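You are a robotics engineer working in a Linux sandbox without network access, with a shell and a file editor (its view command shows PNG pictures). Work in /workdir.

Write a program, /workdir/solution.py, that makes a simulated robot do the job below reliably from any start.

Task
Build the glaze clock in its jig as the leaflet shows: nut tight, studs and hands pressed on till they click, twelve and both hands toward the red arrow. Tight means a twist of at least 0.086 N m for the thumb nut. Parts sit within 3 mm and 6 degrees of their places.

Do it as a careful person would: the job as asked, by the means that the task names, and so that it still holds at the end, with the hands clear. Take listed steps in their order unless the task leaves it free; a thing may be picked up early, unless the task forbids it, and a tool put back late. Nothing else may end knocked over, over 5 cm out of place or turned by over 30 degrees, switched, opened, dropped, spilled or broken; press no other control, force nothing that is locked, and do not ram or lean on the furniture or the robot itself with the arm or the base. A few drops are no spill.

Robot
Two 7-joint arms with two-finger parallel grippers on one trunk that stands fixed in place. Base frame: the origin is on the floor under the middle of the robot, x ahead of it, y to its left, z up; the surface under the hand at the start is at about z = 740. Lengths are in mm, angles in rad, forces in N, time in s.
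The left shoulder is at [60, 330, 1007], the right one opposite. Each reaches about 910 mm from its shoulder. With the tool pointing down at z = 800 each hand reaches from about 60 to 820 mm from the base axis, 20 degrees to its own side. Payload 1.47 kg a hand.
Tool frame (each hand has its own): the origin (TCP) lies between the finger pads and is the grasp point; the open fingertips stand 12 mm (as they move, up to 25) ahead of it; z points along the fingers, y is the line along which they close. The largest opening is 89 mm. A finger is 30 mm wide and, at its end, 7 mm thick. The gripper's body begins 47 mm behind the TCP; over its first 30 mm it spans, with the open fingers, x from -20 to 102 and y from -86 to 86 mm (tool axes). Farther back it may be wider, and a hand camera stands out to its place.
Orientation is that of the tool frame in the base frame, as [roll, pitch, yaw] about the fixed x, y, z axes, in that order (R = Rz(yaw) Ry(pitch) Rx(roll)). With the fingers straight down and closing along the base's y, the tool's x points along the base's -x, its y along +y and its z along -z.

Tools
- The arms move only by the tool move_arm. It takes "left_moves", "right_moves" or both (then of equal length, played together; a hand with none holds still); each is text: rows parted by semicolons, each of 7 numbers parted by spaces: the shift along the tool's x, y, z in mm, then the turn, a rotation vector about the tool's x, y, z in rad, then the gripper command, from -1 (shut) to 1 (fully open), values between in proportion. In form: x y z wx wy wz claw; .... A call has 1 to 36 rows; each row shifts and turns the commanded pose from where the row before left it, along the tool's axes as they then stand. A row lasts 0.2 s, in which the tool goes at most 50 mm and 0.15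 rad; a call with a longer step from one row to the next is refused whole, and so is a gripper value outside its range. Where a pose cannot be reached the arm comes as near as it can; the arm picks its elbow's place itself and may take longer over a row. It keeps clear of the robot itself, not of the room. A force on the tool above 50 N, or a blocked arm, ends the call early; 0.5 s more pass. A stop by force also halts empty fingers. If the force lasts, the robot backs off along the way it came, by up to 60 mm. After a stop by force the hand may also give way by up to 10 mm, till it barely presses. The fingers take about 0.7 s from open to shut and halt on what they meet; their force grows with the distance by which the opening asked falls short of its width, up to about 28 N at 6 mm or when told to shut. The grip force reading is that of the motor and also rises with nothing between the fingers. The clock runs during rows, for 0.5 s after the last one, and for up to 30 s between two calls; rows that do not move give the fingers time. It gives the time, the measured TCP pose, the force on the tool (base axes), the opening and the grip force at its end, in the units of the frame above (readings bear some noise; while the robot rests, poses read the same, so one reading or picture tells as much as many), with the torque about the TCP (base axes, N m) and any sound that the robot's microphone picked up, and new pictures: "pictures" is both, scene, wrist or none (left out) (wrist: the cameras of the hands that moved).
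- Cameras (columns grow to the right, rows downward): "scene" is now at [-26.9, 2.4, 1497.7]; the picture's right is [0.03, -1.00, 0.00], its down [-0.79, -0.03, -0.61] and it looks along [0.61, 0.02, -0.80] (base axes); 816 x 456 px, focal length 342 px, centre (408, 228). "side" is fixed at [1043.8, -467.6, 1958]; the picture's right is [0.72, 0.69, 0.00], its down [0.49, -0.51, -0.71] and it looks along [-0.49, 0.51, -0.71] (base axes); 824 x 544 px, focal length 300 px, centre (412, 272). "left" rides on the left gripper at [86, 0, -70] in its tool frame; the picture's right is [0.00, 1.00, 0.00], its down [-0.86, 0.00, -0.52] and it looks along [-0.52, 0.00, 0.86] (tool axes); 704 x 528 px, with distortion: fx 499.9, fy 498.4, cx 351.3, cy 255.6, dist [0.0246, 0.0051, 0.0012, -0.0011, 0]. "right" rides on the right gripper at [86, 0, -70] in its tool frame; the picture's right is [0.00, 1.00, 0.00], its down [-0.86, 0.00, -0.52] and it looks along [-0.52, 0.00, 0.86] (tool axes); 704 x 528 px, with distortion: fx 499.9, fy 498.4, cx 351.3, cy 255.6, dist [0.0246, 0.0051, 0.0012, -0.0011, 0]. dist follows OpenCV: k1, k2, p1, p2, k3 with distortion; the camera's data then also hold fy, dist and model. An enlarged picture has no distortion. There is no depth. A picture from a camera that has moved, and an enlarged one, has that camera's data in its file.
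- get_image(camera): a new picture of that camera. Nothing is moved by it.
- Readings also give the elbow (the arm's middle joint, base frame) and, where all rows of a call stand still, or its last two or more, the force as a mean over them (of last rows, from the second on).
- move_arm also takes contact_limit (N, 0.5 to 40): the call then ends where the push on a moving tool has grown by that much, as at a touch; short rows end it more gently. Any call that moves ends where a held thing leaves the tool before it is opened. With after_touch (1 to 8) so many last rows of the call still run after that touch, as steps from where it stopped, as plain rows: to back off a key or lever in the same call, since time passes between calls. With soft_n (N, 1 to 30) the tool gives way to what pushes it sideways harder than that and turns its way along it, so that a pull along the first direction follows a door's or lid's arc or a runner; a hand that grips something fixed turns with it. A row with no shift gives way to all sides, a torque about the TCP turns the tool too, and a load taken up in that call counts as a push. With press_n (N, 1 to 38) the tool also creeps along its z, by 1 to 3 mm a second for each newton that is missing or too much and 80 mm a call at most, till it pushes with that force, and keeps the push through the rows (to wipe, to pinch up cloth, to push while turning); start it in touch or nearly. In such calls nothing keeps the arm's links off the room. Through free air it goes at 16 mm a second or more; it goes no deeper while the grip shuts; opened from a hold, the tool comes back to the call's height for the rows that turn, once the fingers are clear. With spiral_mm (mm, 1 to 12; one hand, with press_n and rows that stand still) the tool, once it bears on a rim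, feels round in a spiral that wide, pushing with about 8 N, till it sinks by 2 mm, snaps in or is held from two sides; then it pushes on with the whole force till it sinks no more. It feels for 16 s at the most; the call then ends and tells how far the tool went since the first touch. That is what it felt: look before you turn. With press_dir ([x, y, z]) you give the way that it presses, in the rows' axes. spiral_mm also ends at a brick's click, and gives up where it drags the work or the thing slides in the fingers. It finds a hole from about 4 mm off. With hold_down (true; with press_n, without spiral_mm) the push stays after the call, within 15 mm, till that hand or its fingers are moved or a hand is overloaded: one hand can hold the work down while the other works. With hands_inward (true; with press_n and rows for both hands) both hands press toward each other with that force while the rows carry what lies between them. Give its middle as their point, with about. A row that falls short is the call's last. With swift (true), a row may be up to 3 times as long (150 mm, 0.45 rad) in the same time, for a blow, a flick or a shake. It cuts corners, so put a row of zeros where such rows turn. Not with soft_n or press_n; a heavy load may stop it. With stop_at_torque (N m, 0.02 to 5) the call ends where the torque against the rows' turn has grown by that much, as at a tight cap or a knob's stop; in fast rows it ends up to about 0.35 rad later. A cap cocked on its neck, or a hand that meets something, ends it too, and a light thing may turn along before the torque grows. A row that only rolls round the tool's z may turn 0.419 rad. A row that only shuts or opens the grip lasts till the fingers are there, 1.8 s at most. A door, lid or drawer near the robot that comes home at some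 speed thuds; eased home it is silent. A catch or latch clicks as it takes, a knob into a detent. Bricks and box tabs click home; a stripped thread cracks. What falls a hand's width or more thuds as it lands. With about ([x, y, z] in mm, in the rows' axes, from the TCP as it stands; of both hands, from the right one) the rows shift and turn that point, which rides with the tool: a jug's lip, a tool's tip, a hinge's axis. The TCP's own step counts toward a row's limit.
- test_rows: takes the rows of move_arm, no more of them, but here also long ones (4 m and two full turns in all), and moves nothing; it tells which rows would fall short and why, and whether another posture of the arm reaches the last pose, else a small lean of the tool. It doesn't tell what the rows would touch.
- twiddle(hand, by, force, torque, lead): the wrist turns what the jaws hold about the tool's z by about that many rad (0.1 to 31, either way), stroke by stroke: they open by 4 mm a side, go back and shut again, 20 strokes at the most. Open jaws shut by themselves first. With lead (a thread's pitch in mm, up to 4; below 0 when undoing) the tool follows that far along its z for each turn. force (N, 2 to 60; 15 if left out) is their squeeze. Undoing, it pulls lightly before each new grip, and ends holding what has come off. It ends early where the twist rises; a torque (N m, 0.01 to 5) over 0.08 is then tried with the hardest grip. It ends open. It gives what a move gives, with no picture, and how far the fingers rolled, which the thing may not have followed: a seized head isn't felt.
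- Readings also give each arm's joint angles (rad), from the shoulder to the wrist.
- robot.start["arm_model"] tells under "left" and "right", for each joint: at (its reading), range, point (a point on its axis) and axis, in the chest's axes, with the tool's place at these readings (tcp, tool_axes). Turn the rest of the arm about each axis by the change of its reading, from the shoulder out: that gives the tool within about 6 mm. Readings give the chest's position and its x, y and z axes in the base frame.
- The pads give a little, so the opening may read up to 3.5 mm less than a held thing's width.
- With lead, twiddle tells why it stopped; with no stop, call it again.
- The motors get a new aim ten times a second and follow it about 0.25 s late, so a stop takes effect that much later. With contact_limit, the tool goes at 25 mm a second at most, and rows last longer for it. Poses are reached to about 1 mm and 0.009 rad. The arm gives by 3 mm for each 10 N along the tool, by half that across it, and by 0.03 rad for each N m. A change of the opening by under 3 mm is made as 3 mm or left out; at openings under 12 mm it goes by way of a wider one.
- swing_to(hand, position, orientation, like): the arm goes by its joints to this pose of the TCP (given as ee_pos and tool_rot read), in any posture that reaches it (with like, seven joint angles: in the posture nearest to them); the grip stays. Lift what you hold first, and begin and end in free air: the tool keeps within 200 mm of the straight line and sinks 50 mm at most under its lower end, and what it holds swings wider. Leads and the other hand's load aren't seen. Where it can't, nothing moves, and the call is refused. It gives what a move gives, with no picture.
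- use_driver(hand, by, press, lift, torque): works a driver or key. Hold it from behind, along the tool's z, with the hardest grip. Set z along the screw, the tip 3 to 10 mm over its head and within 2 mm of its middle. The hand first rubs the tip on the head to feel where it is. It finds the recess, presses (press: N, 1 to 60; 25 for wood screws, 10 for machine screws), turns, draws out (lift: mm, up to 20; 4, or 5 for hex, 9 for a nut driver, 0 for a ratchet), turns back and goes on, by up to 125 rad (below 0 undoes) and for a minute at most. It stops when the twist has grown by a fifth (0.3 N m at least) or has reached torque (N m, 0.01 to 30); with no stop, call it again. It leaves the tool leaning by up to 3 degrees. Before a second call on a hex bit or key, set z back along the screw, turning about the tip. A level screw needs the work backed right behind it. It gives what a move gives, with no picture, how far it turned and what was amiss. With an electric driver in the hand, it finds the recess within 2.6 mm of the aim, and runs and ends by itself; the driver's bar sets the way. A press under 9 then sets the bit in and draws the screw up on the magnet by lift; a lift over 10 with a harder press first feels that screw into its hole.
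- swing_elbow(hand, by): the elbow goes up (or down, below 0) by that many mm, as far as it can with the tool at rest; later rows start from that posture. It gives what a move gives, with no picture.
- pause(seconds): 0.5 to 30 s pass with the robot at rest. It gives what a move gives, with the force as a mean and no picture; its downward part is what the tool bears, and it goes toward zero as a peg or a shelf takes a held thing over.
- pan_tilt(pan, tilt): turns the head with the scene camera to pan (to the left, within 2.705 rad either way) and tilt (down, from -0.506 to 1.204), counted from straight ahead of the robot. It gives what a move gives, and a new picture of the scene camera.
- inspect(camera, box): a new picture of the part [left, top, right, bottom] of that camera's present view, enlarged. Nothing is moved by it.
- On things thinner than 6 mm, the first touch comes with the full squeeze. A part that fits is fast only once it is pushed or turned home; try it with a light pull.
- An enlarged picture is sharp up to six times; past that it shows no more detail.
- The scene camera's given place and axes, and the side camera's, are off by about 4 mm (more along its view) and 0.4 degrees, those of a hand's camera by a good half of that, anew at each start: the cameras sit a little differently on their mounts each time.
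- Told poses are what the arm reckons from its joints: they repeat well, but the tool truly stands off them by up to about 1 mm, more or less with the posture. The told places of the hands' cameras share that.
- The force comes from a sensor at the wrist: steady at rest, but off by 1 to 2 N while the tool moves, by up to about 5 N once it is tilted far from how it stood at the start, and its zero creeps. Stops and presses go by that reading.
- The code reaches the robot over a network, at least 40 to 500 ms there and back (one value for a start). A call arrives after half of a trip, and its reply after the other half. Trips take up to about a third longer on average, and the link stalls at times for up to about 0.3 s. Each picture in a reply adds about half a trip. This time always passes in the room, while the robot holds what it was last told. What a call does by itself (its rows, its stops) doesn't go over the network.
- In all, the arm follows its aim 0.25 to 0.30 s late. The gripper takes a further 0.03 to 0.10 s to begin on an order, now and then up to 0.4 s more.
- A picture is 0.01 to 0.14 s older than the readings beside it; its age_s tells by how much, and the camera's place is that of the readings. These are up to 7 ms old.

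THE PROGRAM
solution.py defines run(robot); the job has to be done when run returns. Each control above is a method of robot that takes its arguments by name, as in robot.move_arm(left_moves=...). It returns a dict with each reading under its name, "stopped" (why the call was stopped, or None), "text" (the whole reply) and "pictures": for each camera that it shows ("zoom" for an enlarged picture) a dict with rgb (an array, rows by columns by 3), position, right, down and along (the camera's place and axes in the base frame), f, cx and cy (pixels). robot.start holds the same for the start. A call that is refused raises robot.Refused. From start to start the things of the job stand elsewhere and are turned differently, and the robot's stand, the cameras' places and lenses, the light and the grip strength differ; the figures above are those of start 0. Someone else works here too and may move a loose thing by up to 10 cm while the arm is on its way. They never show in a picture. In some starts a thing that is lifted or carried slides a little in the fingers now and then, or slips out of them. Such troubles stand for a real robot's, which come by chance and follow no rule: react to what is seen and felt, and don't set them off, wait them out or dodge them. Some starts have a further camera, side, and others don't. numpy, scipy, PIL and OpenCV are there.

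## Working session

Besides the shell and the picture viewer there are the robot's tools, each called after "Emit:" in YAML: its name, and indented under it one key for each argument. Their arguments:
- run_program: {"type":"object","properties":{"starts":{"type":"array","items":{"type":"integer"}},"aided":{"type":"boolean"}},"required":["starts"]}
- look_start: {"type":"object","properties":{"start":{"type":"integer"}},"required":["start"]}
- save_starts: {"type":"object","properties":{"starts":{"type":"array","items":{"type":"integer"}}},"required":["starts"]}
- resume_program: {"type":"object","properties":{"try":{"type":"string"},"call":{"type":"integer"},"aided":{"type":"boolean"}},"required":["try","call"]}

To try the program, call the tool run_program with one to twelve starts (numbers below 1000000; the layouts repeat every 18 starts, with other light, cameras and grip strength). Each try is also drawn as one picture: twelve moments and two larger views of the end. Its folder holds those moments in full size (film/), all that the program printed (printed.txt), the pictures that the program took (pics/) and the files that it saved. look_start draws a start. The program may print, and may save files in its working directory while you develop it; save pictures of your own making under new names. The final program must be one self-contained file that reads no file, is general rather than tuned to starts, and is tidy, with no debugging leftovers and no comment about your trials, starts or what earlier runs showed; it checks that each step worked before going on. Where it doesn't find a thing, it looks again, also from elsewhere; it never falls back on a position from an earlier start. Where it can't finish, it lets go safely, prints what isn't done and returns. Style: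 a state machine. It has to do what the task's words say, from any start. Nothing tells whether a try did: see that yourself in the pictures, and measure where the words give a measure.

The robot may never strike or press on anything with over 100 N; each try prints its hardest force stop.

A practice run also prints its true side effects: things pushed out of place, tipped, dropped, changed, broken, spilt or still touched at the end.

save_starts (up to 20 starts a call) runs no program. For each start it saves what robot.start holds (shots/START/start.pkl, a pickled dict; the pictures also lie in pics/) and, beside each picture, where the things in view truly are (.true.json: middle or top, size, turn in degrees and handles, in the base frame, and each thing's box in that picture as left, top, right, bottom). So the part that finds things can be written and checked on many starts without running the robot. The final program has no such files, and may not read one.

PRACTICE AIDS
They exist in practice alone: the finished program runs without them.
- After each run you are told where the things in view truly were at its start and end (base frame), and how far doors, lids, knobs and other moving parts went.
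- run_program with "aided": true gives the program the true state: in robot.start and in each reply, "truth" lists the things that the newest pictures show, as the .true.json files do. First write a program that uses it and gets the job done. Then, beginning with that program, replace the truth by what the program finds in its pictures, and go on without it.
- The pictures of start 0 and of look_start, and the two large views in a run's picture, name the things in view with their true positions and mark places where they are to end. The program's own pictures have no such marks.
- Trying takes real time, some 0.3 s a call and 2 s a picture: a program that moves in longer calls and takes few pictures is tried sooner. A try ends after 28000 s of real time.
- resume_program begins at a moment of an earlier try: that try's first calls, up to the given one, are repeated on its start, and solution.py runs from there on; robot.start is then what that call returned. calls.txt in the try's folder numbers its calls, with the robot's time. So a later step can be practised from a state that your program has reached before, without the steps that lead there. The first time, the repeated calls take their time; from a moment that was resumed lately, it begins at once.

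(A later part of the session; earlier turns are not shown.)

```bash
cd /workdir && cat src/60_arm.py src/70_crew.py
```

```text
# --------------------------------------------------------------------------
# One arm
# --------------------------------------------------------------------------

ROWS_IN_A_CALL = 36
FAST, CAREFUL, FEELING = 46.0, 20.0, 3.0          # mm in a row
SHUT = 0.0
WRIST_LENGTH = 200.0


class Setback(Exception):
    """A step did not work out; it may work when it is tried again."""


class OutOfReach(Setback):
    """No arm can take up a pose."""


@dataclass
class Load:
    """What a hand holds."""
    part: object
    held: np.ndarray      # its frame in the tool frame
    source: np.ndarray    # its frame where it was taken
    width: float

    def __post_init__(self):
        self.first_axis = self.held[:3, 2]

    @property
    def askew(self):
        return angle_between(self.held[:3, 2], self.first_axis) > self.part.askew

    @property
    def step(self):
        """The face hangs to one side of the fingers, and every jolt tips it further."""
        return CAREFUL / 2 if self.part is FACE else CAREFUL

    @property
    def margin(self):
        """The room that it needs on its way, as it may sag or slide."""
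        return {MOVEMENT: 30, FACE: 45}.get(self.part, 0)

    def points(self):
        points = [solid.hull()[::2] for solid in self.part.solids(self.held)]
        if self.part is FACE:
            points.append(apply(self.held, at_height(grid(56, 56, 8), -DIAL_THICKNESS)))
        return np.concatenate(points)

    def fit(self, view, tool):
        """Finds it in the fingers, where it may have slid or swung about the pads."""
        def guess(slid, swung=0.0, along=0.0):
            pads = pose((tip_ahead(self.width) - 6) * Z)
            return tool @ pads @ pose((along, 0, slid), turn(swung * Y)) @ inverse(pads) @ self.held

        def fit_from(frame, play):
            return fit_outline([view], frame, self.part.outline, play, [4, 2, 1, 0.5, 0.5],
                               axes=tool[:3, :3])

        steady = fit_from(guess(0), self.part.play)
        if self.part is FACE:
            slips = product(range(0, 17, 4), np.linspace(-0.6, 0.6, 19), range(-12, 13, 4))
            fits = [FACE.fit_anyhow(view, [guess(*slip) for slip in slips])]
        else:
            slips = product(range(0, 29 if self.part is MOVEMENT else 9, 4),
                            np.linspace(-0.4, 0.4, 9), (-4, 0, 4))
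            play = np.maximum(self.part.play, (5, 0, 5, 0, .2, 0))
            fits = [fit_from(guess(*slip), play) for slip in slips]
        share, gain = self.part.proof
        better = [fit for fit in fits if fit.share > share and fit.seen > 0.6 * steady.seen
                  and fit.closeness > steady.closeness + gain]
        return max(better, key=lambda fit: fit.closeness, default=steady)


class Chain:
    """The arm's joints, to know what it reaches with its elbow up."""

    def __init__(self, start, side):
        model, chest = start["arm_model"][side], np.array(start["chest axes"]).T
        self.angles, self.limits = np.array(model["at"]), np.array(model["range"])
        self.points = np.array(model["point"]) @ chest.T + start["chest position"]
        self.axes = unit(np.array(model["axis"]) @ chest.T)
        self.tool = pose(chest @ model["tcp"] + start["chest position"],
                         Rotation.from_matrix(chest @ np.array(model["tool_axes"]).T).as_matrix())
        self.shoulder = self.points[0]

    def forward(self, angles):
        frame, points, axes = np.eye(4), [], []
        for point, axis, change in zip(self.points, self.axes, angles - self.angles):
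            points.append(apply(frame, point))
            axes.append(frame[:3, :3] @ axis)
            rotation = turn(axis * change)
            frame = frame @ pose(point - rotation @ point, rotation)
        return frame @ self.tool, np.array(points), np.array(axes)

    def solve(self, target):
        """The joint angles for a pose of the tool, or None."""
        wrist = apply(target, -WRIST_LENGTH * Z) - self.shoulder
        angles = np.array([np.sign(self.axes[0, 2]) * heading(wrist), 0.4, 0, 1.7, 0, 1.3, 0])
        tool, _, axes = self.forward(angles)
        left = tool[:3, :3].T @ target[:3, :3]
        angles[6] = (math.atan2(left[1, 0] - left[0, 1], left[0, 0] + left[1, 1])
                     * np.sign(axes[6] @ tool[:3, 2]))
        free = [0, 1, 3, 4, 5, 6]
        for _ in range(40):
            tool, points, axes = self.forward(angles)
            error = np.r_[(place(target) - place(tool)) / 300,
                          turn_vector(target[:3, :3] @ tool[:3, :3].T)]
            if np.abs(error).max() < 3e-4:
                angles[6] = wrap(angles[6])
                within = (angles > self.limits[:, 0] + 0.12) & (angles < self.limits[:, 1] - 0.12)
                return angles if within.all() else None
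            rates = np.r_[np.cross(axes, place(tool) - points).T / 300, axes.T][:, free]
            step = rates.T @ np.linalg.solve(rates @ rates.T + 3e-4 * np.eye(6), error)
            angles[free] += step * min(1, 0.5 / np.abs(step).max())
        return None


class Arm:
    """Moves one hand, and keeps track of the pose and the opening last asked of it."""

    def __init__(self, robot, readings, side):
        self.robot, self.readings, self.side = robot, readings, side
        self.sign = 1 if side == "left" else -1
        self.chain = Chain(robot.start, side)
        self.aim, self.opening = self.tool, self.width
        self.told_mount = inverse(self.tool) @ told_camera(robot.start["pictures"][side])
        self.mount, self.mount_share, self.gain = self.told_mount, 0.0, None
        self.load = None
        self.clicked = False          # whether a part has been heard to go home
        self.pops = []                # where the hand was when one was heard to come loose

    @property
    def tool(self):
        return pose(self.readings[self.side + "_ee_pos"],
                    Rotation.from_euler("xyz", self.readings[self.side + "_tool_rot"]).as_matrix())

    @property
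    def width(self):
        return float(self.readings[self.side + "_width"])

    @property
    def empty(self):
        """Whether the fingers have shut on nothing."""
        return self.width < 1.5

    @property
    def wound(self):
        """How far the last joint has rolled the hand, counted like a yaw."""
        sense = -np.sign(self.chain.axes[6] @ self.chain.tool[:3, 2])
        return sense * self.readings[self.side + "_joint angles"][6]

    @property
    def flipped(self):
        """Whether the wrist has gone over to its other side, where it reaches less far."""
        return abs(self.readings[self.side + "_joint angles"][4]) > 1.9

    @property
    def twisted(self):
        """Whether the upper arm or the forearm has wound far round itself."""
        return abs(self.readings[self.side + "_joint angles"][2]) > 0.6 or self.flipped

    @property
    def elbow_aside(self):
        """How far the elbow has wandered from straight over the line to the wrist."""
        wrist = apply(self.tool, -WRIST_LENGTH * Z)
        elbow = self.readings[self.side + "_elbow"] - self.chain.shoulder
        return abs(elbow @ toward(self.facing(wrist) + math.pi / 2))

    def call(self, control, **arguments):
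        try:
            reply = getattr(self.robot, control)(**arguments)
        except self.robot.Refused as refusal:
            raise Setback(f"{control} was refused: {refusal}") from refusal
        heard = " ".join(line for line in reply["text"].splitlines() if line.startswith("heard"))
        self.clicked |= "snap" in heard or "click" in heard
        if "pop" in heard:
            self.pops.append(place(self.tool))
        self.readings.update(reply)
        if "leant on" in reply["text"]:
            reply["stopped"] = "stopped, as it leant on something"
        return reply

    def nears(self, target):
        """A quick first test of reach."""
        return np.linalg.norm(apply(target, -WRIST_LENGTH * Z) - self.chain.shoulder) < 800

    def reaches(self, target, spare=8.0):
        outward = toward(heading(place(target) - self.chain.shoulder))
        return self.nears(target) and self.chain.solve(shifted(target, spare * outward)) is not None

    def facing(self, point):
        """The yaw of the tool there that leaves the wrist in the middle of its range."""
        return heading(point - self.chain.shoulder)

    def posture(self, frame):
        """A tool's lean from straight down, and its roll away from the middle of the range."""
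        lean = turn_onto(-Z, frame[:3, 2])
        return turn_vector(lean), wrap(heading(lean.T @ frame[:3, 0]) - self.facing(place(frame)))

    def between(self, first, last, step):
        """Poses on the straight way from first to last, one a row; the wrist never winds over."""
        (lean, roll), (end_lean, end_roll) = self.posture(first), self.posture(last)
        if not self.flipped:
            roll = self.wound + wrap(roll - self.wound)
        if np.linalg.norm(turn_vector(first[:3, :3].T @ last[:3, :3])) < 0.5:
            end_roll = roll + wrap(end_roll - roll)
        swing = wrap(self.facing(place(last)) - self.facing(place(first)))
        turning = np.linalg.norm(end_lean - lean) + abs(end_roll - roll + swing)
        count = math.ceil(max(np.linalg.norm(place(last) - place(first)) / step,
                              turning / (0.14 * min(1.0, step / CAREFUL)), 1e-3))
        yaw = self.facing(place(first)) + roll
        return [pose(place(first) + part * (place(last) - place(first)),
                     turn(lean + part * (end_lean - lean))
                     @ pointing_down(yaw + part * (end_roll - roll + swing)))
                for part in np.arange(1, count + 1) / count]

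    def play(self, poses, **options):
        """Runs one row for each pose; gives the reply."""
        for first in range(0, len(poses), ROWS_IN_A_CALL):
            rows = []
            for target in poses[first:first + ROWS_IN_A_CALL]:
                step, self.aim = inverse(self.aim) @ target, target
                numbers = (*place(step), *turn_vector(step[:3, :3]), self.opening / 44.5 - 1)
                rows.append(" ".join(f"{number:.5f}" for number in numbers))
            reply = self.call("move_arm", **{self.side + "_moves": "; ".join(rows)}, **options)
            if reply["stopped"] or "press_n" in options:
                self.aim = self.tool
                break
        return reply

    def move(self, *targets, step=FAST, opening=None):
        """Goes through free air by these poses."""
        if opening is not None:
            self.opening = opening
        poses = [self.aim]
        for target in targets:
            poses += self.between(poses[-1], target, step)
        reply = self.play(poses[1:])
        for _ in range(3):
            if reply["stopped"]:
                raise Setback(f"the {self.side} arm was {reply['stopped']}")
            miss = inverse(self.aim) @ self.tool
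            turned = turn_vector(miss[:3, :3])
            if np.linalg.norm(place(miss)) < 1.6 and np.linalg.norm(turned) < 0.015:
                self.aim = self.aim @ pose(0.4 * place(miss), turn(0.4 * turned))
                return
            reply = self.play([self.aim])
            self.aim = self.tool
            if not reply["stopped"]:
                reply = self.play(self.between(self.aim, targets[-1], min(step, CAREFUL)))
        self.aim = self.tool
        raise Setback(f"the {self.side} arm fell short of its goal")

    def swing(self, target):
        """Goes by the joints, into the posture with the elbow up."""
        angles = self.chain.solve(target)
        orientation = Rotation.from_matrix(target[:3, :3]).as_euler("xyz")
        self.call("swing_to", hand=self.side, position=place(target).tolist(),
                  orientation=orientation.tolist(), like=angles.tolist())
        self.aim = target

    def raise_elbow(self):
        self.call("swing_elbow", hand=self.side, by=400)

    def feel_to(self, target, force=5.0):
        """Goes slowly to a pose, or till it touches; tells how far from the pose it ended."""
        self.play(self.between(self.aim, target, FEELING), contact_limit=force)
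        return float(np.linalg.norm(place(self.tool) - place(target)))

    def grip(self, opening):
        self.opening = opening
        self.play([self.aim])
        return self.width

    def holds(self, width):
        return not self.empty and width - 4.5 < self.width < width + 3

    def back_off(self, way):
        """Leaves the work, and finds out where a press has left its aim."""
        self.play(self.between(self.aim, shifted(self.aim, way), self.load.step if self.load else FAST))
        if np.linalg.norm(place(self.aim) - place(self.tool)) > 1.2:
            self.aim = self.tool

    def press(self, force):
        """Pushes straight down; the aim leans inward, as the arm gives way outward."""
        way = unit(-Z - 0.2 * toward(self.facing(place(self.aim))))
        self.play([self.aim] * 3, press_n=force, press_dir=(self.aim[:3, :3].T @ way).tolist())

    def press_till_click(self, forces):
        """Presses harder and harder till it clicks, and then eases off."""
        for force in forces:
            if not self.clicked:
                self.press(force)
        self.press(3)

    def rub(self, point):
        """Slides the tool over that point while it bears down lightly."""
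        way = at_height(point - place(self.aim), 0)
        self.play([shifted(self.aim, part * way) for part in (1 / 3, 2 / 3, 1)], press_n=5,
                  press_dir=(self.aim[:3, :3].T @ -Z).tolist())

    def calibrate(self, picture):
        """Learns the camera's true place and its white balance, if the picture shows them."""
        mount, share = find_mount(picture)
        if share > max(self.mount_share, 0.4):
            self.mount, self.mount_share = mount, share
        gain = table_gain(picture)
        if gain is not None:
            self.gain = gain

    def view(self, calibrating=False):
        """A new picture of the hand's camera."""
        picture = self.call("get_image", camera=self.side)["pictures"][self.side]
        if calibrating:
            self.calibrate(picture)
        tool = told_camera(picture) @ inverse(self.told_mount)
        view = View(picture, tool @ self.mount, 1 / 255 if self.gain is None else self.gain)
        for side in (-1, 1):
            view.hide(apply(tool, finger_corners(self.width, side)))
        return view

# --------------------------------------------------------------------------
# Both arms at the bench: getting about, and looking
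# --------------------------------------------------------------------------

TRAVEL_HEIGHT = TABLE_Z + 82


def scene_tiles(view, low, high, columns, rows):
    """Boxes of the scene picture that together show this part of the table."""
    boxes = []
    for x0, x1 in zip(*[np.linspace(low[0], high[0], rows + 1)[i:] for i in (0, 1)]):
        corners = view.project([(x, y, TABLE_Z + up) for x in (x0, x1) for y in (low[1], high[1])
                                for up in (0, 20)])
        (left, top), (right, bottom) = np.clip([corners.min(0), corners.max(0)], 0, view.size)
        edges = np.linspace(left, right, columns + 1)
        for first, last in zip(edges, edges[1:]):
            width = max(last - first + 6, (bottom - top + 4) * view.size[0] / view.size[1])
            half = np.minimum(width * view.size / view.size[0], view.size) / 2
            middle = np.clip([(first + last) / 2, (top + bottom) / 2], half, view.size - half)
            boxes.append([int(value) for value in (*(middle - half), *(middle + half))])
    return boxes


class Crew:
    """The two arms and the head, with what they know of the bench."""

    def __init__(self, robot):
        readings = dict(robot.start)
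        self.arms = [Arm(robot, readings, side) for side in ("left", "right")]
        self.bench = Bench()
        self.failed_grips = []

    def other(self, arm):
        return self.arms[1 - self.arms.index(arm)]

    def nearest_first(self, point):
        return sorted(self.arms, key=lambda arm: flat_distance(point, arm.chain.shoulder))

    @staticmethod
    def parking(arm, height=960.0, roll=0.0):
        spot = np.array([300.0, arm.sign * 420.0, height])
        return pose(spot, pointing_down(arm.facing(spot) + roll))

    def route(self, arm, target, opening):
        """A low way to a pose on which the hand and its load keep clear of things."""
        points = hand_points(max(arm.width, opening), fine=False)
        if arm.load:
            load = arm.load.points()
            points = np.concatenate([points, load, load - arm.load.margin * arm.aim[2, :3]])
        best = None
        for back, height in product((0, 50, 110), TRAVEL_HEIGHT + np.arange(0, 132, 16)):
            ends = [pose((end[0, 3] - back, end[1, 3], max(end[2, 3], height)), end[:3, :3])
                    for end in (arm.aim, target)]
            swept = np.array([apply(step, points)
                              for step in [ends[0]] + arm.between(*ends, CAREFUL)])
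            room = min(self.bench.clearance(swept).min(), swept[..., 2].min() - TABLE_Z)
            if best is None or room > best[0] + 1:
                best = room, [shifted(ends[0], back * X), *ends, shifted(ends[1], back * X)]
            if room > 10:
                break
        stops = [arm.aim]
        for stop in best[1] + [target]:
            if not np.allclose(stop, stops[-1], atol=1e-3):
                stops.append(stop)
        return stops[1:] or [target]

    def go(self, arm, target, opening=None):
        """Near the leaflets the elbow is raised first, which keeps the wrist away from them."""
        opening = arm.opening if opening is None else opening
        stops, step = self.route(arm, target, opening), arm.load.step if arm.load else FAST
        leaflets = self.bench.leaflets
        if leaflets and leaflets.distance(at_height(place(target), TABLE_Z)) < 150:
            high = stops[:-1] if len(stops) > 1 and target[2, 3] < TRAVEL_HEIGHT else stops
            arm.move(*high, step=step, opening=opening)
            stops = stops[len(high):]
            if arm.elbow_aside > 70:
                arm.raise_elbow()
        if stops:
            arm.move(*stops, step=step, opening=opening)

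    def park(self, arm):
        if flat_distance(place(arm.aim), place(self.parking(arm))) > 20:
            self.go(arm, self.parking(arm, roll=arm.posture(arm.aim)[1] * arm.flipped))
        if arm.twisted and not arm.load:
            arm.swing(self.parking(arm))

    def travel(self, arm, target, opening=None):
        """Goes to a pose, once the other arm is out of the way."""
        self.park(self.other(arm))
        if arm.flipped and not arm.load and angle_between(arm.aim[:3, 2], -Z) < 0.4:
            self.park(arm)
        self.go(arm, target, opening)

    def lookouts(self, arm, point, distance, margin, side):
        """Tool poses from which the camera looks down on a point, the best first."""
        points = hand_points(FULL_OPENING, fine=False)
        ways = product((0.33, 0.15, 0.55, 0.0), (0, 0.6, -0.6, 1.3, -1.3, 2.4, -2.4))
        best_pitch = 0.0 if side else 0.33
        for pitch, roll in sorted(ways, key=lambda way: 3 * abs(way[0] - best_pitch) + abs(way[1] - side)):
            rotation = pointing_down(arm.facing(point) + roll, pitch)
            sight = rotation @ NOMINAL_MOUNT[:3, :3] @ unit([0, -0.1, 1])
            target = pose(point - distance * sight - rotation @ place(NOMINAL_MOUNT), rotation)
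            line_of_sight = point - np.arange(30.0, 70.0, 10.0)[:, None] * sight
            if (self.bench.clearance(apply(target, points)).min() > 10 and arm.reaches(target)
                    and self.bench.clearance(line_of_sight, (MOVEMENT,)).min() > margin):
                yield target

    def look(self, point, distance, arms=None, side=0.0, calibrating=False):
        """A picture of that point from the first of these hands that can take one.

        With side, the camera goes that far round the point and looks aslant.
        """
        for margin, further, arm in product((7, -99), (1.0, 1.4), arms or self.nearest_first(point)):
            for target in self.lookouts(arm, point, further * distance, margin, side):
                self.travel(arm, target, FULL_OPENING)
                return arm.view(calibrating)
        raise OutOfReach(f"no camera can be brought over {np.round(point)}")

    def look_aslant(self, arm, point, roll):
        """A picture from an upright hand over that point, which shows the shaft from the side."""
        self.travel(arm, pose(point + 125 * Z, pointing_down(arm.facing(point) + arm.sign * roll)),
                    FULL_OPENING)
        return arm.view()

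    def scene_view(self, box=None):
        if box is None:
            picture = self.arms[0].call("get_image", camera="scene")["pictures"]["scene"]
        else:
            picture = self.arms[0].call("inspect", camera="scene", box=box)["pictures"]["zoom"]
        view = View(picture, gain=table_gain(picture))
        for arm in self.arms:
            view.hide(apply(arm.tool, hand_points(arm.width, fine=False)))
        return view

    def scene_close_ups(self):
        """Finds the jig, and takes enlarged pictures of the table round it."""
        overview = self.scene_view()
        if overview.gain is None:
            raise Setback("the table is not in view")
        jig = JIG.find(Plan([overview], (200, -700), (1000, 700), TABLE_Z + 12, 5), all_yaws(15))
        if jig is None:
            raise Setback("the jig is not in view")
        self.bench[JIG] = jig
        views = [self.scene_view(box) for box in scene_tiles(overview, *self.bench.area(), 3, 2)]
        gain = np.median([view.gain for view in [overview, *views] if view.gain is not None], 0)
        for view in views:
            view.gain = gain
        return views

    def measure_board(self, board):
        known = self.bench[board]
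        view = self.look(place(known), 130 + 1.4 * max(board.half_x, board.half_y), calibrating=True)
        frame, _ = Plan.around([view], place(known), 160, 2).match(board.template(),
                                                                   [yaw_of(known)], 3)
        fit = fit_outline([view], frame, board.outline, [6, 6, 0, 0, 0, .03], [6, 3, 1.5, 0.8], 0.5)
        note("board", view, fit, board.outline)
        if fit.share < 0.4:
            raise Setback(f"the {board.name} could not be measured")
        self.bench[board] = fit.frame
        return view

    def correct(self, views, told_jig):
        """Moves the scene camera's pictures so that they agree with the measured boards."""
        def outline(eye):
            parts = []
            for board in BOARDS:
                frame = inverse(self.bench[JIG]) @ self.bench[board]
                points, directions = board.outline(apply(inverse(frame), eye))
                parts.append((apply(frame, points), directions @ frame[:3, :3].T))
            return joined(parts)

        fit = fit_outline(views, told_jig, outline, [6, 6, 6, .007, .007, .007], [6, 4, 2, 1], 0.6)
        for view in views:
            view.camera = self.bench[JIG] @ inverse(fit.frame) @ view.camera

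    def measure_jig(self, view):
        fit = fit_outline([view], self.bench[JIG], JIG.outline, [2, 2, 0, 0, 0, 0], [4, 2, 1, 0.5], 0.5)
        note(f"      jig change {np.round(place(fit.frame) - place(self.bench[JIG]), 2)} share {fit.share:.2f}/{fit.seen}")
        if fit.share > 0.6:
            self.bench[JIG] = fit.frame

    def measure_face(self, view, mounted):
        """Notes where the face with these parts on it and the shaft are, as this camera has them."""
        bench = self.bench
        on_shaft = [part for part in mounted if part in FITTINGS]
        view = view.less(bench.solids_of(part for part in mounted if part in STUDS))
        dial = view.less(bench.solids_of(on_shaft))
        for turned in (0, 0.08, -0.08, 0.16, -0.16, 0.24, -0.24):
            fit = fit_outline([dial], bench[FACE] @ flat_pose((0, 0, 0), turned), FACE.outline,
                              [2, 2, 1, 0, 0, .04], [4, 2, 1, 0.5])
            if fit.share > 0.45:
                break
        else:
            raise Setback("the face does not show where it should")
        note(f"      face shift {np.round(place(fit.frame) - place(bench[FACE]), 2)} share {fit.share:.2f}/{fit.seen} yaw {wrap(yaw_of(fit.frame) - yaw_of(bench[JIG])):.3f}")
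        bench[FACE] = fit.frame
        if HOUR_HAND not in mounted:
            shaft = fit_shaft(view, fit.frame @ pose(bench.shaft),
                              max((part.seat + part.height for part in on_shaft), default=0))
            note(f"      shaft {np.round(place(inverse(fit.frame) @ shaft.frame), 2)} share {shaft.share:.2f}/{shaft.seen}")
            if shaft.share > 0.7 and shaft.seen > 30:
                bench.shaft = place(inverse(fit.frame) @ shaft.frame)
```

```bash
cd /workdir && cat src/75_handling.py src/50_bench.py; cat dev/tail.py
```

```text
# --------------------------------------------------------------------------
# Ways of taking a part
# --------------------------------------------------------------------------

@dataclass(eq=False)
class Grip:
    """A pose of the tool in which its fingers shut on a part."""
    cost: float
    arm: Arm
    tool: np.ndarray
    width: float
    gap: float = 10.0             # how much wider than the part the fingers come down
    slide: float = 0.0            # they come down that far along the tool's x, and slide back
    goal: np.ndarray = None       # the tool's pose with the part in its place
    up: tuple = (0, 0, 1)         # the side that they come from
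    room: float = 0.0             # how clear of other things they stay

    @property
    def opening(self):
        return self.width + self.gap

    def landing(self, tool):
        return tool @ pose(self.slide * X)

    def over(self, tool, height):
        return shifted(tool, height * np.array(self.up))


def fingers_at(point, yaw, width, pitch=0.0, along=0.0):
    """The tool whose fingertips reach down to a point's height, and lie over it that far along x."""
    rotation = pointing_down(yaw, pitch)
    rise = FINGER_HALF_WIDTH * abs(math.sin(pitch)) + along * math.sin(pitch)
    return pose(point + rise * Z - rotation @ (along, 0, tip_ahead(width)), rotation)


def strain(arm, tool):
    """A cost for rolling the wrist far from the middle of its range."""
    return 0.3 * arm.posture(tool)[1] ** 2


def movement_grips(arms, frame, seat):
    """By the bush."""
    for arm, yaw in product(arms, all_yaws(30)):
        grip = fingers_at((CASE_HEIGHT + 3) * Z, yaw, 2 * BUSH_RADIUS)
        yield Grip(strain(arm, frame @ grip) + strain(arm, seat @ grip) + 3 * arms.index(arm), arm,
                   frame @ grip, 2 * BUSH_RADIUS, 16, goal=seat @ grip, up=frame[:3, 2])


def face_grips(arms, frame, seat):
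    """By the rim."""
    width = RIM_OUTSIDE - RIM_INSIDE
    for arm, at, side in product(arms, all_yaws(15), (1, -1)):
        grip = fingers_at((RIM_INSIDE + width / 2) * toward(at) - 0.3 * Z, at + side * math.pi / 2,
                          width)
        yield Grip(strain(arm, frame @ grip) + strain(arm, seat @ grip) + 3 * arms.index(arm), arm,
                   frame @ grip, width, 16, goal=seat @ grip, up=frame[:3, 2])


def fitting_grips(arms, fitting, frame, seat, lowest):
    """By the hub, with a blade between the fingers; the fingertips stay above lowest."""
    width = 2 * fitting.radius
    tips = max(fitting.tips, lowest - frame[2, 3])
    for arm, pitch in product(arms, (0, 0.1, 0.2, 0.3)):
        if fitting.blade:
            yaws = [(yaw_of(frame) + flip, yaw_of(seat) + flip) for flip in (0, math.pi)]
        else:
            yaws = [(arm.facing(place(frame)) + roll, arm.facing(place(seat)))
                    for roll in all_yaws(20)]
        for pair in yaws:
            tool, goal = [fingers_at(place(end) + tips * Z, yaw, width, pitch, -9 * (pitch > 0))
                          for end, yaw in zip((frame, seat), pair)]
            yield Grip(strain(arm, tool) + strain(arm, goal) + 12 * pitch + 0.5 * arms.index(arm),
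                       arm, tool, width, goal=goal)


def peg_grip(arm, frame, floor):
    """A lying stud by its peg, with the shoulder against the fingers' edges."""
    tool = fingers_at(at_height(place(frame), floor + 2.5), heading(-frame[:3, 2]), 2 * PEG_RADIUS,
                      along=0.8 - FINGER_HALF_WIDTH)
    return Grip(-6, arm, tool, 2 * PEG_RADIUS, gap=5, slide=3.6)


def head_grips(arms, frame, floor):
    """A stud in any pose, only to lay it down elsewhere; best across its axis.

    One that stands on its dome is best held at the edge that the tool can be tipped over.
    """
    stances = [(0, along) for along in (0, 5, -5, 9, -9)] + [
        (side * pitch, -side * along) for side in (1, -1)
        for pitch, along in ((0.17, 4), (0.17, 9), (0.35, 11), (0.52, 12.5), (0.75, 14.5))]
    middle, axis = apply(frame, STUD_MIDDLE), frame[:3, 2]
    on_dome = axis[2] < -0.5
    for yaw in heading(axis) + all_yaws(15):
        across = toward(yaw + math.pi / 2)
        reach = (apply(frame, STUD_POINTS) - middle) @ across
        centre = middle + across * (reach.max() + reach.min()) / 2
        skew = math.asin(min(abs(across @ axis), 1))
        for arm, (pitch, along) in product(arms, stances):
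            tool = fingers_at(at_height(centre, floor + 1.8), yaw, np.ptp(reach), pitch, along)
            cost = (1.5 * abs(math.sin(2 * skew)) + 0.6 * skew + 3 * abs(pitch)
                    + (abs(along + 9) / 4 - 3 * axis @ toward(yaw) if on_dome else abs(along) / 12)
                    + 0.5 * strain(arm, tool) + 0.7 * arms.index(arm))
            for gap, tight in ((9, 0), (5, 1.5)):
                yield Grip(cost + tight, arm, tool, np.ptp(reach), gap)


# --------------------------------------------------------------------------
# Taking parts, and setting them down
# --------------------------------------------------------------------------

class Handlers(Crew):
    """The crew, handling parts."""

    def room(self, tool, opening, without=(), heights=(0, 6, 14, 30, 50), up=Z):
        """How clear of things a hand stays as it comes straight down to a pose."""
        points = apply(tool, hand_points(opening)) + np.array(heights)[:, None, None] * up
        return min(self.bench.clearance(points, without).min(),
                   points[..., 2].min() - TABLE_Z + 5)

    def best_grip(self, part, grips):
        """The best of these grips, if any: clear of things, in reach, and not one that has failed."""
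        best, least = None, math.inf
        for grip in sorted(grips, key=lambda grip: grip.cost):
            if grip.cost >= least:
                break
            ends = [tool for tool in (grip.tool, grip.goal) if tool is not None]
            if not all(grip.arm.nears(tool) for tool in ends):
                continue
            grip.room = min(self.room(tool, grip.opening, (part,), up=grip.up)
                            for tool in (grip.tool, grip.landing(grip.tool)))
            if part is FACE:
                grip.room = min(grip.room, self.room(grip.goal, grip.opening, (part,)))
            failures = sum(np.abs(tool - grip.tool)[:3].max(0) @ (1, 1, 1, 0.05) < 0.8
                           for tool in self.failed_grips)
            cost = grip.cost + 0.45 * max(5 - grip.room, 0) ** 2 + 4 * failures
            if grip.room > -5 and cost < least and all(grip.arm.reaches(lifted(tool, up))
                                                       for tool in ends for up in (0, 60)):
                best, least = grip, cost
        note(f"      grip for {part.name} " + (f"cost {best.cost:.1f} -> {least:.1f} room {best.room:.1f} {best.arm.side} slide {best.slide} width {best.width:.1f} gap {best.gap} lean {np.linalg.norm(best.arm.posture(best.tool)[0]):.2f} roll {best.arm.posture(best.tool)[1]:.2f}" if best else "none"))
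        return best

    def shut_on(self, part, grip):
        """Shuts the fingers on a part, after a last look from just above it; gives the tool's pose."""
        if grip is None:
            raise Setback(f"no hand can get at the {part.name}")
        arm, known = grip.arm, self.bench[part]
        wide = grip.opening + 28
        height = 30 if self.room(grip.tool, wide, (part,), (30, 45), grip.up) > 3 else 58
        self.travel(arm, grip.over(grip.tool, height), wide)
        view = arm.view()
        turning = 0 if part in (WASHER, NUT) else 0.06
        fit = fit_outline([view], known, part.outline, [2, 2, 0, 0, 0, turning], [3, 2, 1, 0.5],
                          axes=np.eye(3))
        note("take " + part.name, view, fit, part.outline)
        note(f"      moved by {np.round(place(fit.frame) - place(known), 2)}")
        if fit.share < 0.35:
            raise Setback(f"the {part.name} is no longer where it was")
        self.bench[part] = fit.frame
        self.failed_grips.append(grip.tool)
        tool = fit.frame @ inverse(known) @ grip.tool
        arm.grip(grip.opening)
        arm.move(grip.over(grip.landing(tool), 20), step=CAREFUL)
        if arm.feel_to(grip.landing(tool)) > 2.5:
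            raise Setback(f"the fingers met something beside the {part.name}")
        if grip.slide:
            arm.feel_to(tool)
        arm.grip(SHUT)
        if not arm.holds(grip.width):
            raise Setback(f"the fingers missed the {part.name}")
        return tool

    def take(self, part, grip):
        tool, frame = self.shut_on(part, grip), self.bench.frames.pop(part)
        grip.arm.load = Load(part, inverse(tool) @ frame, frame, grip.width)

    @staticmethod
    def check_load(arm):
        if arm.empty:
            raise Setback(f"the {arm.load.part.name} has left the fingers")

    def show_load(self, arm, seat, height):
        """Holds the load over its seat and measures how it lies in the fingers; gives the view.

        Where that differs much from what was thought, it is put right and measured anew.
        """
        load = arm.load
        for attempt in range(3):
            goal = lifted(seat, height) @ inverse(load.held)
            if attempt:
                arm.move(goal, step=load.step)
            else:
                self.travel(arm, goal)
            self.check_load(arm)
            view, tool = arm.view(), arm.tool
            fit = load.fit(view, tool)
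            note("held " + load.part.name, view, fit, load.part.outline)
            note(f"      held change {np.round(place(inverse(tool) @ fit.frame) - place(load.held), 2)} {np.round(turn_vector((inverse(tool) @ fit.frame @ inverse(load.held))[:3, :3]), 3)}")
            if fit.share < 0.45:
                if len(self.failed_grips) < 3:
                    raise Setback(f"the {load.part.name} does not show as it was taken")
                break
            settled = lies_near(fit.frame, tool @ load.held, 3.5, 0.1)
            load.held = inverse(tool) @ fit.frame
            if load.askew or not arm.reaches(seat @ inverse(load.held), 0):
                raise Setback(f"the {load.part.name} has turned too far in the fingers")
            if settled:
                break
        return view.less(load.part.solids(tool @ load.held))

    def lower(self, arm, seat, height):
        """Feels the load down onto its seat from that height; where it catches, it is eased about.

        The face would be prised out of the fingers by rubbing, so it is lifted and tried again.
        """
        part, goal = arm.load.part, seat @ inverse(arm.load.held)
        force = 5 if part is FACE else 3

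        def left():
            self.check_load(arm)
            note(f"      seat miss {np.round(place(arm.tool) - place(goal), 2)}")
            return arm.tool[2, 3] - goal[2, 3]

        arm.move(lifted(goal, height), step=arm.load.step)
        arm.feel_to(lifted(goal, -1.5), force)
        shifts = [np.zeros(3), *ring(2.2, 4)] if part is FACE else [np.zeros(3), *ring(1.3, 5),
                                                                    *ring(2.4, 8)]
        while (before := left()) > part.caught:
            if not shifts:
                raise Setback(f"the {part.name} does not go into its place")
            aside = shifted(goal, shifts.pop(0))
            if part is FACE:
                arm.play(arm.between(arm.aim, lifted(aside, before + 7), FEELING))
                arm.feel_to(lifted(aside, -1.5), force)
            else:
                arm.rub(place(aside))
                if part.caught < left() < before - 1.5:
                    arm.feel_to(lifted(arm.aim, -1.5 - left()), force)

    def let_go(self, arm, gap):
        """Opens the fingers, notes where the load is left, and rises clear of it."""
        load = arm.load
        self.bench[load.part], arm.load = arm.tool @ load.held, None
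        arm.grip(load.width + gap)
        arm.back_off(45 * Z)

    def lay_down(self, arm, tool, height, gap):
        """Sets the load down with the tool in that pose, feeling its way from that height."""
        self.travel(arm, lifted(tool, height))
        arm.feel_to(tool, 5 if arm.load.part is FACE else 3)
        self.let_go(arm, gap)

    def free_spots(self, near, picker):
        """Open places on the table where the picker can take a stud, the best first."""
        jig = self.bench[JIG]
        spots = at_height(grid(150, 420, 14) + jig[:2, 3] - (15, 0), TABLE_Z + 5)
        room = np.minimum(self.bench.clearance(spots),
                          np.linalg.norm(spots[:, :2] - jig[:2, 3], axis=1) - RIM_OUTSIDE - 8)
        reach = np.linalg.norm((spots - picker.chain.shoulder)[:, :2], axis=1)
        cost = (np.linalg.norm(spots - near, axis=1) / 100 + np.maximum(56 - room, 0) / 4
                + np.maximum(np.abs(reach - 500) - 160, 0) / 5)
        return spots[np.argsort(cost)[:60]]

    def shift_stud(self, arm, picker):
        """Lays the held stud on its side in an open place, turned to suit the picker."""
        load = arm.load
        stud = apply(load.held, STUD_POINTS)
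        body = np.concatenate([stud, hand_points(load.width)])

        def awkwardness(pitch):
            up = pointing_down(0, pitch)[2]
            drop = (stud @ up).min() - (body @ up).min()
            return 4 * max(abs(up @ load.held[:3, 2]) - 0.2, 0) + drop / 5 + 0.7 * abs(pitch)

        pitch = min(np.arange(-0.52, 0.95, 0.13), key=awkwardness)
        lowest = ((body - place(load.held)) @ pointing_down(0, pitch)[2]).min()
        for spot in self.free_spots(place(load.source), picker):
            ways = []
            for yaw in wrap(all_yaws(20)):
                rotation = pointing_down(yaw_of(arm.aim) + yaw, pitch)
                tool = pose(at_height(spot, TABLE_Z + 0.6 - lowest) - rotation @ place(load.held),
                            rotation)
                again = peg_grip(picker, tool @ load.held, TABLE_Z)
                ways.append((0.3 * abs(yaw) + strain(arm, tool)
                             + 3 * max(abs(picker.posture(again.tool)[1]) - 1.9, 0), tool, again))
            for _, tool, again in sorted(ways, key=lambda way: way[0])[:8]:
                if (min(self.room(tool, load.width + 6), self.room(again.tool, 24)) > 5
                        and arm.reaches(tool) and arm.reaches(lifted(tool, 60))):
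                    return self.lay_down(arm, tool, 22, 6)
        raise Setback(f"there is no room to lay the {load.part.name} down")

# --------------------------------------------------------------------------
# What lies where on the bench
# --------------------------------------------------------------------------

WORK_LOW, WORK_HIGH = np.array([-228.0, -530.0]), np.array([230.0, 530.0])   # from the jig
LEAFLET_HEIGHT = 268.0


class Leaflets:
    """The tall cards behind the work, by the ground that they cover or hide."""

    def __init__(self, plan, taken):
        free = cv2.morphologyEx(np.uint8((plan.layer("table") > 0.5) | taken), cv2.MORPH_OPEN,
                                np.ones((5, 5), np.uint8))
        _, labels, stats, _ = cv2.connectedComponentsWithStats(free)
        table = labels == 1 + stats[1:, cv2.CC_STAT_AREA].argmax()
        beyond = np.cumsum(table[::-1], axis=0)[::-1] == 0
        beyond[:len(beyond) // 2] = False
        beyond = cv2.morphologyEx(np.uint8(beyond), cv2.MORPH_OPEN, np.ones((1, 19), np.uint8))
        self.plan = plan
        self.depth = plan.cell * (cv2.distanceTransform(beyond, cv2.DIST_L2, 5)
                                  - cv2.distanceTransform(1 - beyond, cv2.DIST_L2, 5))

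    def distance(self, points):
        """They stand on thin feet and lean, so a thing may come a little way over their edges."""
        height = points[..., 2] - TABLE_Z
        over = np.minimum.reduce([6 * np.maximum(height - 1.5, 0), 11 + 0.3 * height,
                                  36 + 0.4 * np.abs(height - LEAFLET_HEIGHT)])
        points = points - np.minimum(over, 60)[..., None] * X
        outside = np.maximum(points[..., 0] - self.plan.points[-1, 0, 0], 0)
        return -self.depth[self.plan.index(points)] - outside


class Bench:
    """The last known frame of every thing that no hand holds, and the room that they leave."""

    def __init__(self):
        self.frames = {}
        self.fitted = []
        self.leaflets = None
        self.shaft = np.zeros(3)          # where it comes through the dial, in the face's frame

    def __getitem__(self, thing):
        return self.frames[thing]

    def __setitem__(self, thing, frame):
        self.frames[thing] = frame

    def solids_of(self, things):
        return [solid for thing in things for solid in thing.solids(self[thing])]

    def solids(self, without=()):
        return self.solids_of(thing for thing in self.frames if thing not in without)

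    def loose_studs(self):
        return [stud for stud in STUDS if stud not in self.fitted]

    def area(self):
        return self[JIG][:2, 3] + WORK_LOW, self[JIG][:2, 3] + WORK_HIGH

    def clearance(self, points, without=()):
        """The distance of each point from the nearest thing, the table itself aside."""
        room = np.full(points.shape[:-1], 60.0)
        flat = points.reshape(-1, 3)
        low, high = flat.min(0), flat.max(0)
        for solid in self.solids(without):
            outside = np.maximum(np.maximum(low - place(solid.frame), place(solid.frame) - high), 0)
            if np.linalg.norm(outside) < math.hypot(solid.half_x, solid.half_y) + 80:
                room = np.minimum(room, solid.distance(points))
        return room if self.leaflets is None else np.minimum(room, self.leaflets.distance(points))

    def cover(self, plan, without=(), above=TABLE_Z, margin=1.0):
        """The cells of a plan that things higher than that stand on or hide."""
        taken = np.zeros(plan.seen.shape, bool)
        for solid in self.solids(without):
            hull = solid.hull(margin)
            if hull[:, 2].max() > above + 1:
                taken |= plan.covered(hull)
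        return taken

    def floors(self):
        """What a loose part may lie on: the table (None), a board or the dial."""
        return [None] + [thing for thing in (*BOARDS, FACE) if thing in self.frames]

    def floor_height(self, floor):
        return TABLE_Z if floor is None else self[floor][2, 3]

    def floor_under(self, point):
        under = [floor for floor in self.floors()[1:] if self.floor_height(floor) < point[2] and
                 floor.solids(self[floor])[0].distance(at_height(point, self[floor][2, 3] - 3)) < 0]
        return max(under, key=self.floor_height, default=None)

    def on_floor(self, point):
        return at_height(point, self.floor_height(self.floor_under(point + Z)))

    def seat(self, part):
        """Where a part belongs."""
        if part is MOVEMENT:
            return place(self[JIG])
        if part is FACE:
            return place(self[MOVEMENT]) + (CASE_HEIGHT + DIAL_THICKNESS) * Z
        return apply(self[FACE], part.hole if part in STUDS else self.shaft + part.seat * Z)

    def first_touch(self, part):
        """How high over its seat a part may first meet something on its way down."""
        if part is MOVEMENT:
            return POCKET_DEPTH
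        if part in STUDS:
            return PEG_LENGTH + 1
        return self[MOVEMENT][2, 3] + PIN_TOP - self.seat(part)[2] + DIAL_THICKNESS * (part is FACE)

    def yaw_error(self, part):
        return wrap(yaw_of(self[part]) - yaw_of(self[JIG]))

    def within(self, plan, floor):
        """The cells of a plan that lie over that floor."""
        if floor is not None:
            level = at_height(plan.points, self.floor_height(floor) - 3)
            return floor.solids(self[floor])[0].distance(level) < 0
        low, high = self.area()
        return (np.all((plan.points[..., :2] > low) & (plan.points[..., :2] < high), -1)
                & (self.leaflets.distance(at_height(plan.points, TABLE_Z)) > -18))

    def ground(self, plan, floor, part):
        """The cells of a plan where that floor lies open to view, but for loose studs and a part."""
        hidden = self.cover(plan, (part, floor, *self.loose_studs()), self.floor_height(floor))
        return self.within(plan, floor) & ~hidden

    def spot_studs(self, views, low, high, floor):
        plan = Plan(views, low, high, self.floor_height(floor) + STUD_RADIUS, 1.5)
        possible = plan.disc_mean(plan.seen, 13) > 0.9
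        if floor is None:
            possible &= plan.disc_mean(plan.layer("table"), 24) > 0.12
            possible &= self.leaflets.distance(plan.points) > 0
        return spot_studs(plan, self.loose_studs(), self.ground(plan, floor, None), possible)

    def take_stock(self, views):
        """Notes roughly where the loose parts lie, from far pictures."""
        for fitting, y in zip(FITTINGS, POST_YS):
            self[fitting] = self[TRAY] @ pose((POST_X, y, POST_HEIGHT))
        self.map_leaflets(views)
        for part in (FACE, MOVEMENT):
            frame = part.spot(views, *self.area(), TABLE_Z,
                              lambda plan: self.ground(plan, None, part))
            if frame is not None:
                self[part] = frame
                self.map_leaflets(views)
        for stud, spot, merit in self.spot_studs(views, *self.area(), None):
            note(f"stud {stud.name} {np.round(spot)} {merit:.2f}")
            if merit > 0.5:
                self[stud] = pose(spot - STUD_MIDDLE)

    def map_leaflets(self, views):
        plan = Plan(views, *self.area(), TABLE_Z + 1, 2)
        self.leaflets = Leaflets(plan, self.cover(plan, STUDS))

    def see_studs(self, view, centre, half, floor=None, wanted=None):
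        """Notes the loose studs that a near picture shows, but gives the sighting of a wanted one."""
        sighting = Sighting()
        for stud, spot, merit in self.spot_studs([view], centre[:2] - half, centre[:2] + half, floor):
            known = stud in self.frames
            expected = known and flat_distance(spot, place(self[stud])) < 25
            if stud is not wanted and floor is not None:
                continue
            if merit > (0.35 if expected or stud is wanted else 0.85 if known else 0.7):
                frame, score = stud.fit(view, spot, self.floor_height(floor))
                note(f"      saw {stud.name} {np.round(place(frame), 1)} axis {np.round(frame[:3, 2], 2)} merit {merit:.2f} score {score:.2f}")
                if score > 0.9 and stud is wanted:
                    sighting = Sighting(frame, merit)
                elif score > 0.9:
                    self[stud] = frame
        return sighting

    def measure_fitting(self, view, part, frame):
        """Over the tray it counts as sitting on a post, unless it clearly lies lower."""
        seen = part.measure(view, frame)
        if self.floor_under(place(frame) + Z) is not TRAY:
            return seen
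        on_post = part.measure(view, pose(view.slide(place(frame), self[TRAY][2, 3] + POST_HEIGHT),
                                          frame[:3, :3]))
        return on_post if on_post.merit > seen.merit - 0.15 else seen

    def see_on(self, floor, view, part, centre, half):
        if part in STUDS:
            return self.see_studs(view, centre, half, floor, part)
        frame = part.spot([view], centre[:2] - half, centre[:2] + half, self.floor_height(floor),
                          lambda plan: self.ground(plan, floor, part))
        return Sighting() if frame is None else self.measure_fitting(view, part, frame)

    def see(self, view, part, centre, half):
        """The best sighting of a loose part in a near picture, on the table or else on a thing."""
        if part is FACE:
            return FACE.see(view)
        if part is MOVEMENT:
            frame = part.spot([view], centre[:2] - half, centre[:2] + half, TABLE_Z,
                              lambda plan: self.within(plan, None))
            return Sighting() if frame is None else part.measure(view, frame)
        best = self.see_on(None, view, part, centre, half)
        for floor in self.floors()[1:]:
            if best.merit < 0.5 and floor.solids(self[floor])[0].distance(centre) < half:
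                best = surest([best, self.see_on(floor, view, part, centre, half)])
        return best



# ---- development only ----
import traceback, pickle, time as _time
_log = open("log.txt", "w", buffering=1)
_count = [0]
def note(text, view=None, fit=None, outline=None):
    if view is not None:
        frame = fit.frame if isinstance(fit, Fit) else fit
        views = view
        im = view.rgb.copy()
        if frame is not None and outline is not None:
            pts = outline(apply(inverse(frame), place(view.camera)))[0]
            px = view.project(apply(frame, pts))
            for p, ok in zip(px, view.shows(px)):
                cv2.circle(im, (int(p[0]), int(p[1])), 0, (255, 0, 255) if ok else (0, 255, 255), -1)
        _count[0] += 1
        name = "n%03d_%s" % (_count[0], text.replace(" ", "_")[:30])
        cv2.imwrite(name + ".jpg", im[..., ::-1], [cv2.IMWRITE_JPEG_QUALITY, 92])
        with open(name + ".pkl", "wb") as f:
            pickle.dump(dict(png=cv2.imencode(".jpg", view.rgb, [cv2.IMWRITE_JPEG_QUALITY, 98, cv2.IMWRITE_JPEG_SAMPLING_FACTOR, cv2.IMWRITE_JPEG_SAMPLING_FACTOR_444])[1], clear=cv2.imencode(".png", view.clear)[1], camera=view.camera, gain=view.gain, focal=view.focal, centre=view.centre, lens=view.lens, frame=frame), f)
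        text = name + (" share %.2f/%d" % (fit.share, fit.seen) if isinstance(fit, Fit) else "") + (" at %s" % np.round(place(frame), 1) if frame is not None else "")
    _log.write(text + "\n")
_call = Arm.call
_READ = ("time_s", "left_", "right_", "chest", "head pan", "left joints", "right joints", "stops so far")
def _logged(self, control, **a):
    r = _call(self, control, **a)
    if control not in ("get_image", "inspect"):
        s = self.side
        extra = " | ".join(l for l in r["text"].split("\n") if l and not l.startswith(_READ))
        opts = {k: v for k, v in a.items() if not k.endswith("_moves") and k not in ("hand", "position", "orientation", "like", "press_dir")}
        n = a[s + "_moves"].count(";") + 1 if s + "_moves" in a else ""
        _log.write(f"   {r['time_s']:.1f} {s[0]} {control[:4]}{n} {opts or ''} p{r[s + '_ee_pos']} w{r[s + '_width']} F{r[s + '_ft_force']} q{[round(r[s + '_joint angles'][i], 1) for i in (2, 4, 5)]} e{self.elbow_aside:.0f} {extra}\n")
    return r
Arm.call = _logged
_run = run
def run(robot):
    try:
        _run(robot)
    except Exception:
        note(traceback.format_exc()); print("crashed")
```

```bash
cd /workdir && cat dev/ed.py && cat dev/sum.py && cat dev/x_washer.py | head -40 && grep -n "twid" runs/012_start48/log.txt | cut -c1-420
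```

```text
def sub(path, old, new, count=1):
    s=open(path).read()
    assert s.count(old)>=1, (path, old)
    assert count!=1 or s.count(old)==1, (path, old, s.count(old))
    open(path,'w').write(s.replace(old,new))
def between(path, start, end, new):
    s=open(path).read()
    i=s.index(start); j=s.index(end,i+1) if end else len(s)
    open(path,'w').write(s[:i]+new+s[j:])
A='src/60_arm.py'; C='src/70_crew.py'; H='src/75_handling.py'; J='src/80_job.py'; P='src/40_parts.py'; B='src/50_bench.py'
"""Short digest of run logs: python dev/sum.py 009"""
import sys, glob, re
for d in sorted(glob.glob(f'/workdir/runs/{sys.argv[1]}_*')):
    L=open(d+'/log.txt').read().split('\n'); state=''; out=[]; t=''
    states=[l for l in L if l.startswith('== ')]
    for i,l in enumerate(L):
        if l.startswith('== '): state=l[3:]
        m=re.match(r'\s+(\d+\.\d) [lr] ',l)
        if m: t=m.group(1)
        if l.startswith('!!'): out.append(f'  L{i+1} t{t} {state}: {l[3:110]}')
        if l.startswith('== ') and l.split()[1] in ('SEARCH','PUSH_HOME','TURN_FACE'): out.append(f'  L{i+1} t{t} {state}')
        if 'Traceback' in l or 'Error' in l: out.append(f'  L{i+1} {l[:150]}')
        if 'heard' in l and 'snap' not in l: out.append(f'  L{i+1} t{t} {state}: {l[l.index("heard"):][:60]}')
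        if 'left the' in l and not l.startswith('!!'): out.append(f'  L{i+1} t{t} {state}: {l[-90:]}')
    yaws=[float(l.split()[-1]) for l in L if 'face shift' in l]
    rubs=sum("'press_n': 5" in l for l in L)
    fin=[l.strip()[4:] for l in L if l.strip().startswith('yaw ')]
    print(d[14:], f't={t} shifts={sum("TAKE_STUD" in s for s in states)-sum("HAND_OVER" in s for s in states)} rubs={rubs} faceyaw={yaws[:1]}..{yaws[-1:]} hands={fin}')
    print('\n'.join(out[:int(sys.argv[2]) if len(sys.argv)>2 else 14])) if out else None
def run(robot):
    try:
        base = pickle.load(open("/workdir/shots/2/start.pkl", "rb"))
    except Exception as e:
        print("no file", e); return
    class R:
        start = {**base, **{k: v for k, v in robot.start.items() if k != "pictures"}}
        Refused = robot.Refused
        def __getattr__(s, n): return getattr(robot, n)
    arm = Arm(R(), dict(R.start), "right")
    arm.told_mount = Arm(type("S", (), dict(start=base)), dict(base), "right").told_mount
    arm.mount = arm.told_mount
    arm.view(True)
    frame = pose((412, -65.8, 740))
    for rep in range(3):
        for name, force, steps in (("gentle4", 4, (26, 22.5)), ("gentle1", 1, (26, 22.5)), ("gentle15", 15, (26, 22.5)), ("g20", 4, (26, 20)), ("two", 4, (26, 0))):
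            tool = fingers_at(place(frame) + 0.3 * Z, arm.facing(place(frame)) + 0.35, 24)
            arm.move(lifted(tool, 30), opening=62)
            v = arm.view()
            fit = best_fit(fit_outline([v], shifted(frame, s), WASHER.outline, [3, 3, 0, 0, 0, 0], [4, 2, 1, .5]) for s in (np.zeros(3), *ring(4, 6), *ring(8, 10)))
            if fit.share < .5:
                print("lost", name); return
            frame = fit.frame
            tool = fingers_at(place(frame) + 0.3 * Z, arm.facing(place(frame)) + 0.35, 24)
            arm.move(lifted(tool, 8), step=CAREFUL, opening=32)
            arm.feel_to(tool)
            arm.press(force)
            z0 = arm.tool[2, 3]
            ws = [arm.grip(w) for w in steps]
            dz = arm.tool[2, 3] - z0
            arm.play([lifted(arm.aim, 12)])
            w1 = arm.width
            w2 = arm.grip(SHUT)
            print(name, ws, f"h{z0 - 740:.1f} dz{dz:.1f} lifted {w1} shut {w2}")
            if w2 > 10:
                arm.aim = arm.tool
                arm.feel_to(tool, 3)
                arm.grip(32)
            arm.back_off(30 * Z)
277:   309.3 l twid {'by': 12.566370614359172, 'force': 15, 'torque': 0.13, 'lead': 1.0} p[665.2, 50.5, 804.1] w29.5 F[0.2, -0.1, -0.4] q[0.7, -0.6, 1.1] e80 fingers rolled: 12.566 | strokes: 5
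279:   358.7 l twid {'by': 12.566370614359172, 'force': 15, 'torque': 0.13, 'lead': 1.0} p[665.6, 50.7, 802.1] w29.5 F[0.1, 0.0, -0.2] q[0.6, -0.6, 1.1] e74 fingers rolled: 12.566 | strokes: 5
281:   416.6 l twid {'by': 12.566370614359172, 'force': 15, 'torque': 0.13, 'lead': 1.0} p[664.9, 50.3, 802.2] w29.5 F[0.0, -0.1, -0.3] q[0.1, -0.1, 1.0] e9 fingers rolled: 12.566 | strokes: 6
283:   431.8 l twid {'by': 12.566370614359172, 'force': 15, 'torque': 0.13, 'lead': 1.0} p[664.6, 49.5, 803.6] w30.7 F[-0.1, 0.1, -0.3] q[0.3, -0.3, 1.0] e39 fingers rolled: 1.082 | strokes: 3 | stopped: the twist at the wrist rose to the torque asked for
```

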